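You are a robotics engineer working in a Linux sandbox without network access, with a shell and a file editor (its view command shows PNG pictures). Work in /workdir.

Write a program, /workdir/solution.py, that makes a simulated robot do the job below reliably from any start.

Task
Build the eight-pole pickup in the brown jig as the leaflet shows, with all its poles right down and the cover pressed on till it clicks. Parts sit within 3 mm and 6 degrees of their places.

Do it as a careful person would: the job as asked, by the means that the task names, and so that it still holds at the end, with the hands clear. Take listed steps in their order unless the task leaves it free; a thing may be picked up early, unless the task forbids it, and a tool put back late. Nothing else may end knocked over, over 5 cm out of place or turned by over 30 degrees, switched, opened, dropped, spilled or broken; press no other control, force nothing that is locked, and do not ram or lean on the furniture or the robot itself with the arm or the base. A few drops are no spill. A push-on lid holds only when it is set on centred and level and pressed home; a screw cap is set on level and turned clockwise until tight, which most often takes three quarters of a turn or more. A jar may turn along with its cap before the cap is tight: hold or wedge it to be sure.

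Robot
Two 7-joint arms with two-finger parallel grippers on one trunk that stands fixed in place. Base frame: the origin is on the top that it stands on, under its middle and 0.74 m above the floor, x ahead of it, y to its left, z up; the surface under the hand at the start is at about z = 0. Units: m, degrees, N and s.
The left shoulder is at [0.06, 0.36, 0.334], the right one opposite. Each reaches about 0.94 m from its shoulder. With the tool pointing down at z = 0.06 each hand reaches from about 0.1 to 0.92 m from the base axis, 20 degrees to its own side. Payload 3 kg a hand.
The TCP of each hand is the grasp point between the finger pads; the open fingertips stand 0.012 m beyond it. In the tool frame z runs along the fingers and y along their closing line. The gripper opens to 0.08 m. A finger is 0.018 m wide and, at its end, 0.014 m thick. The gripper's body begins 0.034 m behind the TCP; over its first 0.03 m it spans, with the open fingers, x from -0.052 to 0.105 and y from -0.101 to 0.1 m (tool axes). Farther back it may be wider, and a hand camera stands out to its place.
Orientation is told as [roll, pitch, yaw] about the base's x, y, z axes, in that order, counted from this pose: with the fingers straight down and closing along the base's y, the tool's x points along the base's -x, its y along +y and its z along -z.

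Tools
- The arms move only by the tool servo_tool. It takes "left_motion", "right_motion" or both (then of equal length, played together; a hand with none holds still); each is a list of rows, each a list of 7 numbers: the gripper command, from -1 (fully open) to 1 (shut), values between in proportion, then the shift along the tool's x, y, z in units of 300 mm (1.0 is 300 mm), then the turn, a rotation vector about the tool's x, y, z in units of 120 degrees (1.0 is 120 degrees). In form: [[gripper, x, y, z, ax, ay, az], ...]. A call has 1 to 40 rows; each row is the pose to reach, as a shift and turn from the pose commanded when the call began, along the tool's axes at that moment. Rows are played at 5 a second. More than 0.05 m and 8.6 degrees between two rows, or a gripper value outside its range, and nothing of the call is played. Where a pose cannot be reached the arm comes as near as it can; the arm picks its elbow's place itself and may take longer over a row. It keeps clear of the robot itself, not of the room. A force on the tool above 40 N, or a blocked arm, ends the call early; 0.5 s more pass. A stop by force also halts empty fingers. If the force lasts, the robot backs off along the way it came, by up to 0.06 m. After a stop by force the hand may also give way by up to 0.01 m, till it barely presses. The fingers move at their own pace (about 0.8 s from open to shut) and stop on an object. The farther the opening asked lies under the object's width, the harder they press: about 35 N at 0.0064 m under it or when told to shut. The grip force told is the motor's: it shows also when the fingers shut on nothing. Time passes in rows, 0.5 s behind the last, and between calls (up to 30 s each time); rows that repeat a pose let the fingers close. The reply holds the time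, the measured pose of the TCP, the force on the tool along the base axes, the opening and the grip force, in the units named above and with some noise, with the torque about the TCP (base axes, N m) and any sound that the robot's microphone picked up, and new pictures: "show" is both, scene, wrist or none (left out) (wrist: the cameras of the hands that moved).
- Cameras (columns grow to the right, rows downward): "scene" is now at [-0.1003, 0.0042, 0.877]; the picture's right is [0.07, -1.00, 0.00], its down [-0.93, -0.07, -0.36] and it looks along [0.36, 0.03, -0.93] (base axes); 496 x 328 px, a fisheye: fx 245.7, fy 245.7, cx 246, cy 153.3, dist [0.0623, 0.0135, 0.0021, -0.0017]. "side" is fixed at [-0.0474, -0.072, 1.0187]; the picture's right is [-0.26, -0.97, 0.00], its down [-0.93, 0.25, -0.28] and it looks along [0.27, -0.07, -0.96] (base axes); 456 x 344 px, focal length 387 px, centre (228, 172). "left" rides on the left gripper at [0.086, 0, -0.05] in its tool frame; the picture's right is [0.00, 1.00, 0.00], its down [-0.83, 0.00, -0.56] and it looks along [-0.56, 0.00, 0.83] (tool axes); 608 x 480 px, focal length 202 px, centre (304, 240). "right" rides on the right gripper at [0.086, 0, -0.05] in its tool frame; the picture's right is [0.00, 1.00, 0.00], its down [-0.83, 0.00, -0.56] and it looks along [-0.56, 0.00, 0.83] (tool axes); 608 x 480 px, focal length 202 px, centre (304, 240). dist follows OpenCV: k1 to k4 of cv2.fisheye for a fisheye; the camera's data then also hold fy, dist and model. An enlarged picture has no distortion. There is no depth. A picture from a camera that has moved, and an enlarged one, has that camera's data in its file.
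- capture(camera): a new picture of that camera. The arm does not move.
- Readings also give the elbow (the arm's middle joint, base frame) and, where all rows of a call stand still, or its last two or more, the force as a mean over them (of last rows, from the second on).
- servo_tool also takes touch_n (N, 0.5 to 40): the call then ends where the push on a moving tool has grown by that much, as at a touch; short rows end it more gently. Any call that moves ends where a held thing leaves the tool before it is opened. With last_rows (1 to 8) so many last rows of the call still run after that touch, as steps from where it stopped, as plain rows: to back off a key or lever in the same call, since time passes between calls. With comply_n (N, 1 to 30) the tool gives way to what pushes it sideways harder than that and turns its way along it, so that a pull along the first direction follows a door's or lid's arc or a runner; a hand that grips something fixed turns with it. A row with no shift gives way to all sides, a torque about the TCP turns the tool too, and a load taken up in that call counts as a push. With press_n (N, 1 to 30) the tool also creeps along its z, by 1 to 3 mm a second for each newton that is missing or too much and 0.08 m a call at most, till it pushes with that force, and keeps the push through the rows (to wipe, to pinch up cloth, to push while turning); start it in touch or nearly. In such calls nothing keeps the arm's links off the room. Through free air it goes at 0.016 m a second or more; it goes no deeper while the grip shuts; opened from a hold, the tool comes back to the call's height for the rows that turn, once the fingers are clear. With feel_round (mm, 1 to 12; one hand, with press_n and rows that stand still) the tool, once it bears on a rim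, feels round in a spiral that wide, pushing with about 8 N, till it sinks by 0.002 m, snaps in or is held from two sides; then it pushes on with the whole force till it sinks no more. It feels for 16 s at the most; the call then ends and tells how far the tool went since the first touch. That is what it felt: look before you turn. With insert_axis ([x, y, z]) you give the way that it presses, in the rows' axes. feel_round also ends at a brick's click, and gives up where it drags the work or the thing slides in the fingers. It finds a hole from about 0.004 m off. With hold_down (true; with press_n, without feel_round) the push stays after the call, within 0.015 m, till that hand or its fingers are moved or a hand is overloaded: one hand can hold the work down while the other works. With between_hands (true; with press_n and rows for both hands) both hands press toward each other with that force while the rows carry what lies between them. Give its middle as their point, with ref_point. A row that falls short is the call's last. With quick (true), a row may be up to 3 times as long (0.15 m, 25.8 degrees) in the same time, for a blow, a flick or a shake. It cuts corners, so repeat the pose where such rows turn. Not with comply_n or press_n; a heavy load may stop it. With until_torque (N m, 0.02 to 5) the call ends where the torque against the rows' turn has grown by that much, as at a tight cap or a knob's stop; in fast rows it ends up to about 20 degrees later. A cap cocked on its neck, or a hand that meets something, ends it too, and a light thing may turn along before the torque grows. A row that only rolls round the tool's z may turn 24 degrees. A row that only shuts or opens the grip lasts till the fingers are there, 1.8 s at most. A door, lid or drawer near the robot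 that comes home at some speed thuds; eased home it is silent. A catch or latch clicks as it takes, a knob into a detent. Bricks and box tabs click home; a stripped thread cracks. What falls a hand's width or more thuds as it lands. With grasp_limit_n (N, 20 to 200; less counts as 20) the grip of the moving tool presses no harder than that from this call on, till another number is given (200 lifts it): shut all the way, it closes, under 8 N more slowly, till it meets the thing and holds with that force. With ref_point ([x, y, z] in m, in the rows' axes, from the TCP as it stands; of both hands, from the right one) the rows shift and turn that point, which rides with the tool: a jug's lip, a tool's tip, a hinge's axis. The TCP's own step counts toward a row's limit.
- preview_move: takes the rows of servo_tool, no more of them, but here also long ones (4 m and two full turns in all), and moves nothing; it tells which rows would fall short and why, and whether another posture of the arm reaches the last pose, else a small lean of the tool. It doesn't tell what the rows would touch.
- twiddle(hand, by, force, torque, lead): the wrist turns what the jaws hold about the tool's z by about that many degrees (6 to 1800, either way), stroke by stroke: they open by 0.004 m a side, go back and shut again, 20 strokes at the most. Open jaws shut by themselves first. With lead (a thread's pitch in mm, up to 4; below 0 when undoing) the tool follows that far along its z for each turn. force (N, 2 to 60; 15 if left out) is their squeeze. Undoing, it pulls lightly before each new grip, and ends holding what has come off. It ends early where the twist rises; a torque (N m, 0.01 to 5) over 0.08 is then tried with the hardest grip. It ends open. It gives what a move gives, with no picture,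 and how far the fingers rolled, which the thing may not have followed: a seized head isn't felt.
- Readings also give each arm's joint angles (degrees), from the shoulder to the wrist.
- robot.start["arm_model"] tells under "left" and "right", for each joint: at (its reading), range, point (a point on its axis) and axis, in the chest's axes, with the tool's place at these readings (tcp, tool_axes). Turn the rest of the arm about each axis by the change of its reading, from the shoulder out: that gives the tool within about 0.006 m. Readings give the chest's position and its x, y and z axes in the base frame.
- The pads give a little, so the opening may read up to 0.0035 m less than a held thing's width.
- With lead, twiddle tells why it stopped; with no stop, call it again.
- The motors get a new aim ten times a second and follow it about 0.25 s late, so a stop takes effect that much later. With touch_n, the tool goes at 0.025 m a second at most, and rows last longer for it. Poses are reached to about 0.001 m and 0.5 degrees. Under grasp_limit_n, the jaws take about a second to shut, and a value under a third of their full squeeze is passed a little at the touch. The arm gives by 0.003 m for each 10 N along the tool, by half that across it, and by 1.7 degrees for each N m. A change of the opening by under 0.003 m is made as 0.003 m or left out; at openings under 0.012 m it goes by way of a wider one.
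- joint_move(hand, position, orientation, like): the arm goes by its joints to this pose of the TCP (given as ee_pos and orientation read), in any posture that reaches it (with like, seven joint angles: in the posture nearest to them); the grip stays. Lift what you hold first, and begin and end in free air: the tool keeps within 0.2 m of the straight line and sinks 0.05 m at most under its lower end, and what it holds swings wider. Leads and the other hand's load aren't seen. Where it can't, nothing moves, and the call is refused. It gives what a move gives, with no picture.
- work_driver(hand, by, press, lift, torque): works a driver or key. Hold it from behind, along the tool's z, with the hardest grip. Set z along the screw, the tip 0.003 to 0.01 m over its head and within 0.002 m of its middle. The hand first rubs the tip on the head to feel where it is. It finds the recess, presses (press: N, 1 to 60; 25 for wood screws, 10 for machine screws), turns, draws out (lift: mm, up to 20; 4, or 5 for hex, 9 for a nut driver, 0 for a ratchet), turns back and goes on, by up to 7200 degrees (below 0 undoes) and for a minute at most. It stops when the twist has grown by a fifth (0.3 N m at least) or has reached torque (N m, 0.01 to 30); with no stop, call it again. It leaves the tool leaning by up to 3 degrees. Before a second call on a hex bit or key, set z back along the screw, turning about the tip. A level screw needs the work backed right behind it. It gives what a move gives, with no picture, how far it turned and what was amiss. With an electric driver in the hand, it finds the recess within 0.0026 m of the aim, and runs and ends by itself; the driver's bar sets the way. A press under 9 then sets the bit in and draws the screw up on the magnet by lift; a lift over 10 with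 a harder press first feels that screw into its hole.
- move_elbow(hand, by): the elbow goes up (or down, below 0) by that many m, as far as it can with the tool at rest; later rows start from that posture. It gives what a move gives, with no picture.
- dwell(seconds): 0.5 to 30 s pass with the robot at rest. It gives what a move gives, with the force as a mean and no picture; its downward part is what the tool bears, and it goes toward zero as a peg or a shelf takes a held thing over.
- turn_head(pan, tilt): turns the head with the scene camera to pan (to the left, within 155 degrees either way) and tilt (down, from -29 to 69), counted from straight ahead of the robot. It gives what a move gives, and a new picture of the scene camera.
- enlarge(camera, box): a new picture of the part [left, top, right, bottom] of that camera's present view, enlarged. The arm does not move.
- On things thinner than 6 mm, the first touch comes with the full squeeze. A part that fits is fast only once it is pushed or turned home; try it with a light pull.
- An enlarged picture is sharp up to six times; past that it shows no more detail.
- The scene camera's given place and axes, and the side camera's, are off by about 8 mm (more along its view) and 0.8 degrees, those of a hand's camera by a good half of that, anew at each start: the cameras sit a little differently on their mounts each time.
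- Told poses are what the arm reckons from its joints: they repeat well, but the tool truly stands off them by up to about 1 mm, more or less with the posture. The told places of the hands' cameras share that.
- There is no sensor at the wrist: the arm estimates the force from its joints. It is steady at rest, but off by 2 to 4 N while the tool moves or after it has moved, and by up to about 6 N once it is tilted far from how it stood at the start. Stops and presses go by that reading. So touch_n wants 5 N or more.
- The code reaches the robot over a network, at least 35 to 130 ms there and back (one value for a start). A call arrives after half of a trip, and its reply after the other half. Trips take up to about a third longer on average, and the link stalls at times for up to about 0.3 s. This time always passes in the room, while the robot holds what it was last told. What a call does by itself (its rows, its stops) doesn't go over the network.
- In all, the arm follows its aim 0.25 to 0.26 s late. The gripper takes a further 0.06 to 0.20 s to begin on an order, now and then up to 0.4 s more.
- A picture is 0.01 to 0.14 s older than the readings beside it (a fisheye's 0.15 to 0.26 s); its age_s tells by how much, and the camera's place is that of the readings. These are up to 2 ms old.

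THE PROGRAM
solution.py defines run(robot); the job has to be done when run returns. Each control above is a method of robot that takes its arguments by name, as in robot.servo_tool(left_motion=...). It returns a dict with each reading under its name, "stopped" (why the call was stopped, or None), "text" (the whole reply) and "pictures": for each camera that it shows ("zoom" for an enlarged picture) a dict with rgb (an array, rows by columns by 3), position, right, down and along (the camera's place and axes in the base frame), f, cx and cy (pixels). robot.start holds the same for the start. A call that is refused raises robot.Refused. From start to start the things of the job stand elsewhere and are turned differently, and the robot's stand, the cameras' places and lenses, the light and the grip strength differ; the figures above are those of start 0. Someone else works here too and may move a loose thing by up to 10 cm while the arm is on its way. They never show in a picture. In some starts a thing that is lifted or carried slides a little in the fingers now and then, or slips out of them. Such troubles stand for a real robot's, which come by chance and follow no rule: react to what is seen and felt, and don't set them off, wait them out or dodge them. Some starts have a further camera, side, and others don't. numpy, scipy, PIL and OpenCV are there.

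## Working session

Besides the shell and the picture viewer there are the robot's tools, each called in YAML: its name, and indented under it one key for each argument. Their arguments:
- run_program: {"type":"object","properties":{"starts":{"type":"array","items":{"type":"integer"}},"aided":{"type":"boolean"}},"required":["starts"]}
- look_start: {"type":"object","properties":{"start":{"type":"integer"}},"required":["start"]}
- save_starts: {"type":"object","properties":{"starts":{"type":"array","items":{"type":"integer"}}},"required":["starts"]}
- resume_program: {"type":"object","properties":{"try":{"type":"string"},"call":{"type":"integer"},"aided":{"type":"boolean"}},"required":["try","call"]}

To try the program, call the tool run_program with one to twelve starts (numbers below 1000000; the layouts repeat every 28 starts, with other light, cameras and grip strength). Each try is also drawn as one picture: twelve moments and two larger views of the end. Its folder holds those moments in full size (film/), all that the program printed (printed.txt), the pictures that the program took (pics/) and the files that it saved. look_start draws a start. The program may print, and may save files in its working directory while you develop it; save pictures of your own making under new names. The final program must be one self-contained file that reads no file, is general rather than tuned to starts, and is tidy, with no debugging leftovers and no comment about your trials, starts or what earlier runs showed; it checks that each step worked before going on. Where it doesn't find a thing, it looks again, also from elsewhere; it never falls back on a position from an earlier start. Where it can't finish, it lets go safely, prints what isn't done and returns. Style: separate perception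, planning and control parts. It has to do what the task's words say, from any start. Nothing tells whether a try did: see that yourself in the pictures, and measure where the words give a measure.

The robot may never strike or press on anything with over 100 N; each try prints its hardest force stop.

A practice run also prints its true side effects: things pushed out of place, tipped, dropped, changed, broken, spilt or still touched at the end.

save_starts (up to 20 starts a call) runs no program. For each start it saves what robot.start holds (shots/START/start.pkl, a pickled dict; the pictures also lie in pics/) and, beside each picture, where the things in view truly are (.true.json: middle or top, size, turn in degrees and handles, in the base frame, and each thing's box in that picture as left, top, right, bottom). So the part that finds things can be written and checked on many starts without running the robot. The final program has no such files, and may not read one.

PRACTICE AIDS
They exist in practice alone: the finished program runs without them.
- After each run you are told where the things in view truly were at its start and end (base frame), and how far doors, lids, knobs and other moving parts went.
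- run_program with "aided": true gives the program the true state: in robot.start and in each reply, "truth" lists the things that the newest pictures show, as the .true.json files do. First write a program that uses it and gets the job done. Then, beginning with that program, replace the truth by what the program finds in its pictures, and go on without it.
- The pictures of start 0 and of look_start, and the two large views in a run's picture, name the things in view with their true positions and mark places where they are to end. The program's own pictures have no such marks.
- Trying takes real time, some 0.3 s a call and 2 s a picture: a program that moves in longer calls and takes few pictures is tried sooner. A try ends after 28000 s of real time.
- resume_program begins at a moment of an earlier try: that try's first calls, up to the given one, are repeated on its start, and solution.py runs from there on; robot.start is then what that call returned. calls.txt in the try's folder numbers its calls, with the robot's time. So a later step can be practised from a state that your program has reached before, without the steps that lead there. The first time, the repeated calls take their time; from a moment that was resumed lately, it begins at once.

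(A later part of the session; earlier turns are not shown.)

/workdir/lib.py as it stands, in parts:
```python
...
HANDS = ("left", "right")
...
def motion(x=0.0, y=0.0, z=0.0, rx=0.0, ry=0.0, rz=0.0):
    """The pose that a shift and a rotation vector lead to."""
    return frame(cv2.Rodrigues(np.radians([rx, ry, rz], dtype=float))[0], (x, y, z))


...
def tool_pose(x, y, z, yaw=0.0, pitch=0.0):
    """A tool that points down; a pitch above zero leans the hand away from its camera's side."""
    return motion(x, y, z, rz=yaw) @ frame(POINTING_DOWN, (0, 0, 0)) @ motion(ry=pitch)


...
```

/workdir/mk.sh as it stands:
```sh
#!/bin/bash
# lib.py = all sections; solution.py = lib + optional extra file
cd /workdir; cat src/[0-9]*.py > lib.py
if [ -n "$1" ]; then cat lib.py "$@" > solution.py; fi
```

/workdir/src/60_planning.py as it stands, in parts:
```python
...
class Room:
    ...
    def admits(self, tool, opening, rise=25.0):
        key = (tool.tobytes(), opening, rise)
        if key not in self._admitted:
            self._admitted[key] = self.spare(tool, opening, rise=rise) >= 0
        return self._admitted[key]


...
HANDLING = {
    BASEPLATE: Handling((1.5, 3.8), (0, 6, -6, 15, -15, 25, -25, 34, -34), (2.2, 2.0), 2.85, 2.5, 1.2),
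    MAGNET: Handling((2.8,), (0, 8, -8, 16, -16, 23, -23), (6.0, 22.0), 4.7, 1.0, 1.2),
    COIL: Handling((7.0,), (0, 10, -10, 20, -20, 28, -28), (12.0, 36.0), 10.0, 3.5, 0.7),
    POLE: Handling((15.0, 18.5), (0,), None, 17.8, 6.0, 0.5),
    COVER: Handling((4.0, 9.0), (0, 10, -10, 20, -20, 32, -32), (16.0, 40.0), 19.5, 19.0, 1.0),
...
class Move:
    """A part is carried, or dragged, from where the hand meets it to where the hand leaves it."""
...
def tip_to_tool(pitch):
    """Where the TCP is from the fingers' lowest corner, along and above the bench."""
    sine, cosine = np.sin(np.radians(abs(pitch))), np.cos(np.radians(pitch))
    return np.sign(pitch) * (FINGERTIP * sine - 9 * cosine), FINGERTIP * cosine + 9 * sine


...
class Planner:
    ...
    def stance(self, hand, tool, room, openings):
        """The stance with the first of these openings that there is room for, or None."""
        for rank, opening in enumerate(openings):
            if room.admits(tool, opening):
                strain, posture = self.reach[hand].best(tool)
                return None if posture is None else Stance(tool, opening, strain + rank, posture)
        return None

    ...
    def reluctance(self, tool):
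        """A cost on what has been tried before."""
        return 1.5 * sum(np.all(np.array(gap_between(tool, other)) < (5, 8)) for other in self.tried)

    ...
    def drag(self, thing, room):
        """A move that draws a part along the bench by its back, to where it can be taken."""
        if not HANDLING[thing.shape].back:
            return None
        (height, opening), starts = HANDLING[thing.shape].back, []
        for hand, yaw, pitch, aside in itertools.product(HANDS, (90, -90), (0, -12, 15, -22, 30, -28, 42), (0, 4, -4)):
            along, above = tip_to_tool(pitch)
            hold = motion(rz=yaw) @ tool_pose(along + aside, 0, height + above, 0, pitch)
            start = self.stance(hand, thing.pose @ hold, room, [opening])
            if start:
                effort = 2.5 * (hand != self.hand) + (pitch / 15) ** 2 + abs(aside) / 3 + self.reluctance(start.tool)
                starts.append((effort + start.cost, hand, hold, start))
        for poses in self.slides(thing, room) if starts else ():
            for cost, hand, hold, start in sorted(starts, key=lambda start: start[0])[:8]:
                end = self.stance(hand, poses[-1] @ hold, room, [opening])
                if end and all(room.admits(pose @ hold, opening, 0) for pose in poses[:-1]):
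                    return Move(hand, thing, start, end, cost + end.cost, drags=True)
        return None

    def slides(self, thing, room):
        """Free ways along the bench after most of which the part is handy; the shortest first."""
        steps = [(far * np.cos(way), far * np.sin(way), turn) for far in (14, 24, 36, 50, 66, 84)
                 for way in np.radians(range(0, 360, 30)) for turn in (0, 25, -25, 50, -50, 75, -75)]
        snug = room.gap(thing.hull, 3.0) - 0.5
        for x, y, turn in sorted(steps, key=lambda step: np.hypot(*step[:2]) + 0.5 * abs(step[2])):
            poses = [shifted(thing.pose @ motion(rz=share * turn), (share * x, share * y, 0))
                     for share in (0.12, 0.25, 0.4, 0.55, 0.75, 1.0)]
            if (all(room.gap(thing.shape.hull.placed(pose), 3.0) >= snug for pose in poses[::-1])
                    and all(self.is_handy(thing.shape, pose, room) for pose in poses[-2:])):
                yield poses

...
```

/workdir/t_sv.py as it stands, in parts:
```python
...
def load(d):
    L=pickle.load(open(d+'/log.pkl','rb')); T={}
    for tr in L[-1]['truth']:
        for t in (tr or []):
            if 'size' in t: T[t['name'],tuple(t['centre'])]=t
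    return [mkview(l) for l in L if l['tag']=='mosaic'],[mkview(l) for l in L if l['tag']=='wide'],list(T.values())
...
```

```bash
cd /workdir; python - <<'EOF'
p='src/60_planning.py'; s=open(p).read()
old=s[s.index("        (height, opening), starts = HANDLING[thing.shape].back, []"):s.index("    def slides(self")]
new='''        (height, opening), starts = HANDLING[thing.shape].back, []
        for hand, side, skew, pitch, aside in itertools.product(
                HANDS, (90, -90), (0, 20, -20), (0, -12, 15, -22, 30, -28, 42), (0, 4, -4)):
            along, above = tip_to_tool(pitch)
            hold = motion(rz=side + skew) @ tool_pose(along + aside, 0, height + above, 0, pitch)
            start = None if skew and aside else self.stance(hand, thing.pose @ hold, room, [opening])
            if start:
                effort = 2.5 * (hand != self.hand) + (pitch / 15) ** 2 + abs(aside) / 3 + abs(skew) / 8
                starts.append((effort + start.cost + self.reluctance(start.tool), hand, hold, start))
        for poses in self.slides(thing, room) if starts else ():
            for cost, hand, hold, start in sorted(starts, key=lambda start: start[0])[:24]:
                end = self.stance(hand, poses[-1] @ hold, room, [opening])
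                if end and all(room.admits(pose @ hold, opening, 0) for pose in poses[:-1]):
                    return Move(hand, thing, start, end, cost + end.cost, drags=True)
        return None

'''
s=s.replace(old,new)
open(p,'w').write(s)
EOF
./mk.sh; (OMP_NUM_THREADS=1 python t_pl.py 14 > /tmp/a.txt &  OMP_NUM_THREADS=1 python t_pl.py 2 > /tmp/b.txt; wait); cat /tmp/a.txt /tmp/b.txt
```

```text
L~ba3p-22 [ 193. -299.   17. -172.  -22.] 2.0 [  63.   51.   13.   92.   17.   43. -113.] [ 207. -297.   17.  163.  -22.] [  67.   55.    9.   82.   13.   57. -133.]
Lba3 [ 215. -284.   17. -107.  -10.] 57.6 [ 71.  45.   5. 105.   5.  22. -37.] [ 324. -380.   30.  -90.  -10.] [ 67.  63.   5.  68.  -1.  40. -21.]
Rma9p-27 [ 261. -549.   18.  149.  -27.] 22.8 [ -35.   16.   -6.  158.   -5.   33. -185.] [ 324. -403.   33.   90.  -27.] [ -39.   10.   24.  166.   61.   26. -165.]
R~co6p15 [ 330. -475.   26.  -92.   15.] 36.0 [-58.  15.  33. 166.  36.  10.  31.] [ 318. -496.   26.  -92.   15.] [-28.  13.   3. 163.  53.  16.  15.]
Rco7p30 [ 338. -502.   22.   -2.   30.] 33.5 [-16.  19.  -7. 150. -13.  40.  -9.] [ 312. -415.   43.  -90.   30.] [-40.   6.  19. 167.  56.  32.  15.]
R~co3 [ 425. -308.   24.   -2.    0.] 36.0 [ 10.  18.  -1. 159.   4.   3.   7.] [ 425. -294.   24.   23.    0.] [ 13.  18.  -1. 158.   6.   4. -17.]
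Lco4 [ 418. -287.   20.  133.   10.] 33.5 [  64.   55.   -4.   85.    1.   31. -165.] [ 336. -385.   42.   90.   10.] [  56.   65.   21.   64.  -20.   45. -193.]
Lpo0 [ 344. -318.   27.  113.    0.] 20.5 [  69.   57.   -2.   76.    3.   47. -181.] [ 312. -366.   42.  105.    0.] [  72.   62.   -2.   63.    2.   56. -185.]
Lpo0 [ 278. -330.   28.  147.   10.] 20.5 [  80.   52.   -8.   88.   -0.   32. -137.] [ 312. -385.   44.  135.   10.] [  72.   60.   -1.   68.   -6.   43. -149.]
Lpo0 [ 257. -254.   28.  110.   10.] 20.5 [  72.   41.   -0.  111.   -1.   18. -177.] [ 312. -404.   44.  105.   10.] [  73.   64.   -2.   61.    3.   45. -185.]
Lpo3 [ 276. -426.   32.   92.   10.] 16.5 [  71.   71.    6.   51.   -4.   48. -193.] [ 312. -423.   47.  105.   10.] [  74.   70.   -4.   49.    5.   51. -185.]
Rpo4p20(12s) [ 340. -550.   29.  -43.   20.] 20.5 [-34.  16.  -0. 152.   6.  31.   3.] [ 336. -423.   45.  -30.   20.] [-21.   5.   6. 163.   9.  31.   7.]
Rpo5p40(5s) [ 240. -477.   30.  -24.   40.] 20.5 [-45.  15.  12. 160. -11.  46.   3.] [ 336. -404.   45.  -15.   40.] [-17.  15.   6. 149.   2.  56.   3.]
Rpo5p40(5s) [ 210. -472.   30.  -29.   40.] 20.5 [-48.  13.  11. 164. -10.  43.   3.] [ 336. -385.   45.  -15.   40.] [-10.  14.   2. 150.   5.  56.   3.]
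Rpo9p40 [ 133. -497.   30.  -62.   40.] 20.5 [ 38.  64. -67. 163.  69.  82. -49.] [ 336. -366.   45.    0.   40.] [  2.  14.  -3. 150.   0.  56.  -1.]
Lco4 [ 335. -265.   17.  180.   10.] 62.4 [  74.   49.   -8.   96.   -7.   32. -105.] [ 324. -395.   38.   90.   10.] [  59.   67.   19.   61.  -19.   45. -193.]
14 L~ba3p-22 Lba3 Rma9p-27 R~co6p15 Rco7p30 R~co3 Lco4 Lpo0 Lpo0 Lpo0 Lpo3 Rpo4p20(12s) Rpo5p40(5s) Rpo5p40(5s) Rpo9p40 Lco4 45s
Lba1 [ 231. -262.   15. -135.  -10.] 57.6 [ 64.  44.  10. 106.   5.  26. -69.] [ 324. -395.   28.  -90.  -10.] [ 68.  67.   4.  60.   0.  44. -21.]
R>ma16p40(17s) [  94. -511.   17. -101.   40.] 22.8 [ 13.  68. -66. 162.  78.  91. -41.] [ 263. -275.   18.   -0.   40.] [ 25.  18.  -7. 159.  19.  44.  -1.]
Lma4 [ 240. -275.   16. -180.   10.] 22.8 [ 84.  46.  -9. 101.  -6.  31. -97.] [ 324. -395.   32.   90.   10.] [  59.   68.   19.   61.  -19.   45. -193.]
L~co9p-22(5s) [ 200. -380.   26.  161.  -22.] 36.0 [  73.   77.    5.   39.   13.   78. -129.] [ 224. -383.   26. -149.  -22.] [ 65.  61.  13.  72.  15.  44. -89.]
Lco4 [ 228. -381.   20.  141.  -10.] 33.5 [  58.   79.   42.   45.  -38.   74. -133.] [ 336. -395.   42.  -90.  -10.] [ 66.  65.   5.  60.  -2.  46. -21.]
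R>co22(35s) [ 187. -558.   20.   76.  -10.] 33.5 [ -62.   26.  -11.  149. -143.  -17.   -5.] [ 220. -395.   20.  180.  -10.] [-13.  23.  14. 159. 149. -10.  31.]
Lco6 [ 210. -395.   20.  180.  -10.] 33.5 [ 56.  76.  41.  54. -34.  63. -93.] [ 312. -385.   42.  -90.  -10.] [ 69.  61.   3.  69.   2.  41. -21.]
Lpo0 [ 335. -314.   27.  -90.   -0.] 20.5 [ 66.  56.   2.  78.  -2.  46. -21.] [ 336. -366.   42.  -90.   -0.] [ 69.  64.  -0.  58.   0.  58. -21.]
Lpo1 [ 243. -333.   28.  165.   10.] 20.5 [  68.   53.   10.   86.  -26.   39. -101.] [ 336. -385.   44.  150.   10.] [  75.   63.   -7.   62.   -1.   47. -137.]
Rpo4p20(21s) [ 384. -458.   28.  -30.   20.] 20.5 [-23.  17.   5. 152.   5.  31.   7.] [ 336. -404.   45.  -15.   20.] [-16.   5.   6. 163.   2.  31.   3.]
Rpo2p20(6s) [ 323. -579.   28.  -45.   20.] 20.5 [-43.  17.   2. 151.   2.  32.   3.] [ 336. -423.   45.  -30.   20.] [-21.   5.   6. 163.   9.  31.   7.]
Rpo4p30(10s) [ 255. -491.   29.  -30.   30.] 20.5 [-32.  11.  -1. 163.  -2.  35.  -1.] [ 312. -366.   45.    0.   30.] [-25.   7.  22. 161.  -5.  42.   3.]
Rpo3p30(7s) [ 244. -536.   29.  -45.   30.] 20.5 [-26.  14. -15. 160.   8.  38.  -5.] [ 312. -385.   45.  -15.   30.] [-12.   7.   4. 161.   5.  42.   3.]
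Rpo3p20 [ 424. -543.   28. -105.   20.] 20.5 [-53.  22.  23. 147.  31.  21.  43.] [ 312. -404.   45.  -15.   20.] [-27.   3.  17. 167.   1.  30.   3.]
Rpo3p20 [ 411. -608.   28.   45.   20.] 20.5 [ -6.  24. -25. 144. -26.  21. -49.] [ 312. -423.   45.    0.   20.] [ -8.   3.  -5. 167.  -8.  30.  -5.]
Lco6p30 [ 405. -279.   18.  105.   30.] 62.4 [  47.   54.   13.  100.  -14.   -1. -189.] [ 324. -375.   39.   90.   30.] [  47.   62.   26.   85.  -28.   12. -189.]
2 Lba1 R>ma16p40(17s) Lma4 L~co9p-22(5s) Lco4 R>co22(35s) Lco6 Lpo0 Lpo1 Rpo4p20(21s) Rpo2p20(6s) Rpo4p30(10s) Rpo3p30(7s) Rpo3p20 Rpo3p20 Lco6p30 115s
```

```bash
cd /workdir; df -h . | tail -1; du -sh runs; ls runs/009_start0 runs/009_start0/pics | head -30; grep -E "hover off|part off|descend|press|snap|held change" runs/009_start0/printed.txt | cut -c1-190 | head -90; python - <<'EOF'
import pickle
PV=pickle.load(open('/workdir/pv.pkl','rb'))
for p in PV[:3]: print(p['r'])
EOF
```

```text
/dev/vda        252G  2.6G   79G   4% /
943M	runs
runs/009_start0:
calls.txt
film
film.png
log.pkl
pics
printed.txt
solution.py

runs/009_start0/pics:
000_left.json
000_left.png
000_right.json
000_right.png
000_scene.json
000_scene.png
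000_side.json
000_side.png
005_zoom.json
005_zoom.png
007_zoom.json
007_zoom.png
011_zoom.json
011_zoom.png
018_zoom.json
018_zoom.png
021_zoom.json
021_zoom.png
026_zoom.json
026_zoom.png
  held change [-0.16 -0.05 -0.39  0.09  0.05 -0.  ]
  held change [ 0.01  0.03 -0.09 -0.16 -0.01 -0.05]
     hover off [0.02 0.19]
descend t=36 p=[ 326.  -188.9   27.7] err=[0. 0. 0.] [0. 0. 0.] F=[-0.8 -0.2  1.7] w=46.4 ff=34.5 stopped in row 4 (left hand): the force on the tool changed by as much as was asked; the c 
     part off [ 0.28 -0.09  0.11]
  held change [ 0.73  0.38 -0.93  0.02  0.79  0.05]
  held change [ 0.03  0.02 -0.05  0.04  0.06 -0.03]
     hover off [-0.09 -0.3 ]
descend t=52 p=[ 325.7 -196.4   34.8] err=[0. 0. 0.] [0. 0. 0.] F=[-1.5 -0.1  1.1] w=10.9 ff=35.4 stopped in row 4 (left hand): the force on the tool changed by as much as was asked; the c 
     part off [ 0.07 -0.86  5.3 ]
  held change [-0.09 -0.28  0.08 -0.01  0.07  0.17]
  held change [0.   0.01 0.   0.11 0.02 0.03]
     hover off [-0.11 -0.26]
descend t=76 p=[ 337.6 -195.4   40.4] err=[0. 0. 0.] [0. 0. 0.] F=[-0.7 -0.2  2.8] w=21.1 ff=34.7 stopped in row 5 (left hand): the force on the tool changed by as much as was asked; the c 
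     part off [-0.04 -0.55  0.44]
  held change [-0.3   0.23  0.08  0.21  0.04  0.05]
  held change [ 6.83  1.68  1.82  0.33 -2.47 -0.02]
     hover off [-0.4  -0.09]
     hover off [ 0.3  -0.19]
descend t=92 p=[ 364.3 -178.1  113.9] err=[-0.07 -0.26  0.38] [ 0.03 -0.01  0.18] F=[ 1.4 -0.1  1.1] w=0.0 ff=26.9  
     part off [-0.26 -0.18  0.61]
  held change [ 0.39  0.55 -0.04 -0.13  0.17 -0.  ]
  held change [-0.21 -0.05  0.12 -0.09  0.42  0.  ]
     hover off [ 0.5  -0.01]
     hover off [ 0.1  -0.11]
descend t=109 p=[ 337.4 -166.    52. ] err=[-0.09  0.08 -0.11] [-0.08  0.02  0.16] F=[-0.9  0.5  0.7] w=8.3 ff=35.4  
     part off [-0.06  0.1  10.88]
  held change [ 0.15  0.04 -0.04 -0.07  0.15  0.  ]
  held change [-0.36  0.01  0.16  0.03  0.58 -0.  ]
     hover off [-0.08  0.26]
descend t=131 p=[ 337.3 -185.3   52.7] err=[-0.24  0.13 -0.03] [-0.06  0.07  0.15] F=[-3.  -1.4 -0.1] w=8.3 ff=35.5  
     part off [-0.26  0.19 10.96]
  held change [0.16 0.01 0.16 0.12 0.17 0.  ]
  held change [-0.06  0.03  0.05  0.03  0.34 -0.  ]
     hover off [0.26 0.17]
descend t=149 p=[ 337.9 -204.6   52.5] err=[0.23 0.16 0.2 ] [0.12 0.04 0.07] F=[-2.9 -0.1  2.5] w=8.3 ff=34.8  
     part off [ 0.2   0.19 11.23]
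  held change [-0.11  0.14 -0.16  0.05  0.17 -0.  ]
  held change [ 0.01  0.    0.03 -0.03 -0.03  0.  ]
     hover off [ 0.4  -0.01]
descend t=168 p=[ 338.  -223.2   52.2] err=[ 0.27  0.09 -0.37] [-0.03  0.06  0.16] F=[-1.2  0.4 -1.3] w=8.3 ff=35.1  
     part off [ 0.31  0.13 10.59]
  held change [ 0.36 -0.01  0.02  0.02  0.1   0.  ]
  held change [ 0.19  0.03 -0.12  0.03  0.37 -0.  ]
     hover off [-0.24 -0.57]
     hover off [ 0.26 -0.17]
descend t=187 p=[ 314.3 -165.    52.3] err=[-0.13 -0.06 -0.2 ] [ 0.12  0.16 -0.15] F=[-1.5 -1.4  0.3] w=8.3 ff=34.9  
     part off [-0.2   0.01 10.78]
  held change [ 0.29 -0.38 -0.15 -0.02  0.37  0.  ]
  held change [-0.12  0.02 -0.07  0.04  0.71  0.  ]
     hover off [-0.  -0.1]
descend t=203 p=[ 314.7 -183.4   53.4] err=[ 0.18 -0.09  0.48] [-0.14  0.1  -0.06] F=[-1.  -3.4  2.7] w=8.3 ff=34.4  
     part off [ 0.27 -0.05 11.54]
  held change [-0.41 -0.2  -0.15  0.06  0.22 -0.  ]
  held change [-0.23  0.02  0.01  0.05  0.51  0.  ]
     hover off [-0.12 -0.4 ]
     hover off [-0.12  0.3 ]
descend t=232 p=[ 314.6 -201.9   52.2] err=[-0.01  0.2  -0.11] [-0.02 -0.15 -0.03] F=[-3.2  0.2  1.3] w=8.3 ff=35.1  
     part off [ 0.    0.27 10.79]
  held change [ 1.49 -0.45  0.72  0.58 -1.21  0.  ]
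  held change [ 6.11 -0.1   0.98 -0.02 -2.43  0.  ]
     hover off [ 0.03 -0.08]
descend t=247 p=[ 321.3 -209.8  110.4] err=[-0.18 -0.25  0.01] [ 0.12  0.11 -0.11] F=[-2.8  0.5  0.3] w=0.0 ff=24.0  
     part off [-0.49 -0.16 11.  ]
  held change [-0.1  -0.17 -0.06 -0.01  0.1  -0.03]
  held change [ 0.07  0.01 -0.04 -0.07  0.04 -0.05]
     hover off [-0.15 -0.68]
     hover off [-0.25  0.02]
descend t=269 p=[ 325.8 -194.4   38.4] err=[0. 0. 0.] [0. 0. 0.] F=[-0.9 -1.3 -0.2] w=50.6 ff=35.0 stopped in row 9 (left hand): the force on the tool changed by as much as was asked; the c 
     part off [0.12 0.41 1.66]
press 10 t=271 p=[ 326.2 -195.4   38.2] err=[0. 0. 0.] [0. 0. 0.] F=[-1.1 -0.5  8. ] w=50.6 ff=35.3  
press 20 t=273 p=[ 326.1 -195.5   37.1] err=[0. 0. 0.] [0. 0. 0.] F=[-2.4  4.1 19.4] w=50.6 ff=35.3  {'heard': 'snap'}
heard: snap
press 30 t=276 p=[ 326.2 -195.6   37. ] err=[0. 0. 0.] [0. 0. 0.] F=[-3.5  8.6 28.9] w=50.6 ff=35.0  
{'stopped': None, 'text': 'every row is in reach', 'every row is in reach': ''}
{'stopped': None, 'text': 'left hand would fall short: row 5, 6 (row 5: joint 7 at its end (1 is at the shoulder); short by 0.03 m and 19.0 degrees; another posture of the arm reaches the last pose)', 'left hand would fall short': 'row 5, 6 (row 5: joint 7 at its end (1 is at the shoulder); short by 0.03 m and 19.0 degrees; another posture of the arm reaches the last pose)'}
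{'stopped': None, 'text': "left hand would fall short: row 4, 5 (row 4: the arm would meet the robot's body; short by 0.049 m and 38.0 degrees; no clear posture reaches the last pose from here; it does with the tool turned by [-15.0, 0.0, 0.0] degrees about the base axes)", 'left hand would fall short': "row 4, 5 (row 4: the arm would meet the robot's body; short by 0.049 m and 38.0 degrees; no clear posture reaches the last pose from here; it does with the tool turned by [-15.0, 0.0, 0.0] degrees about the base axes)"}
```

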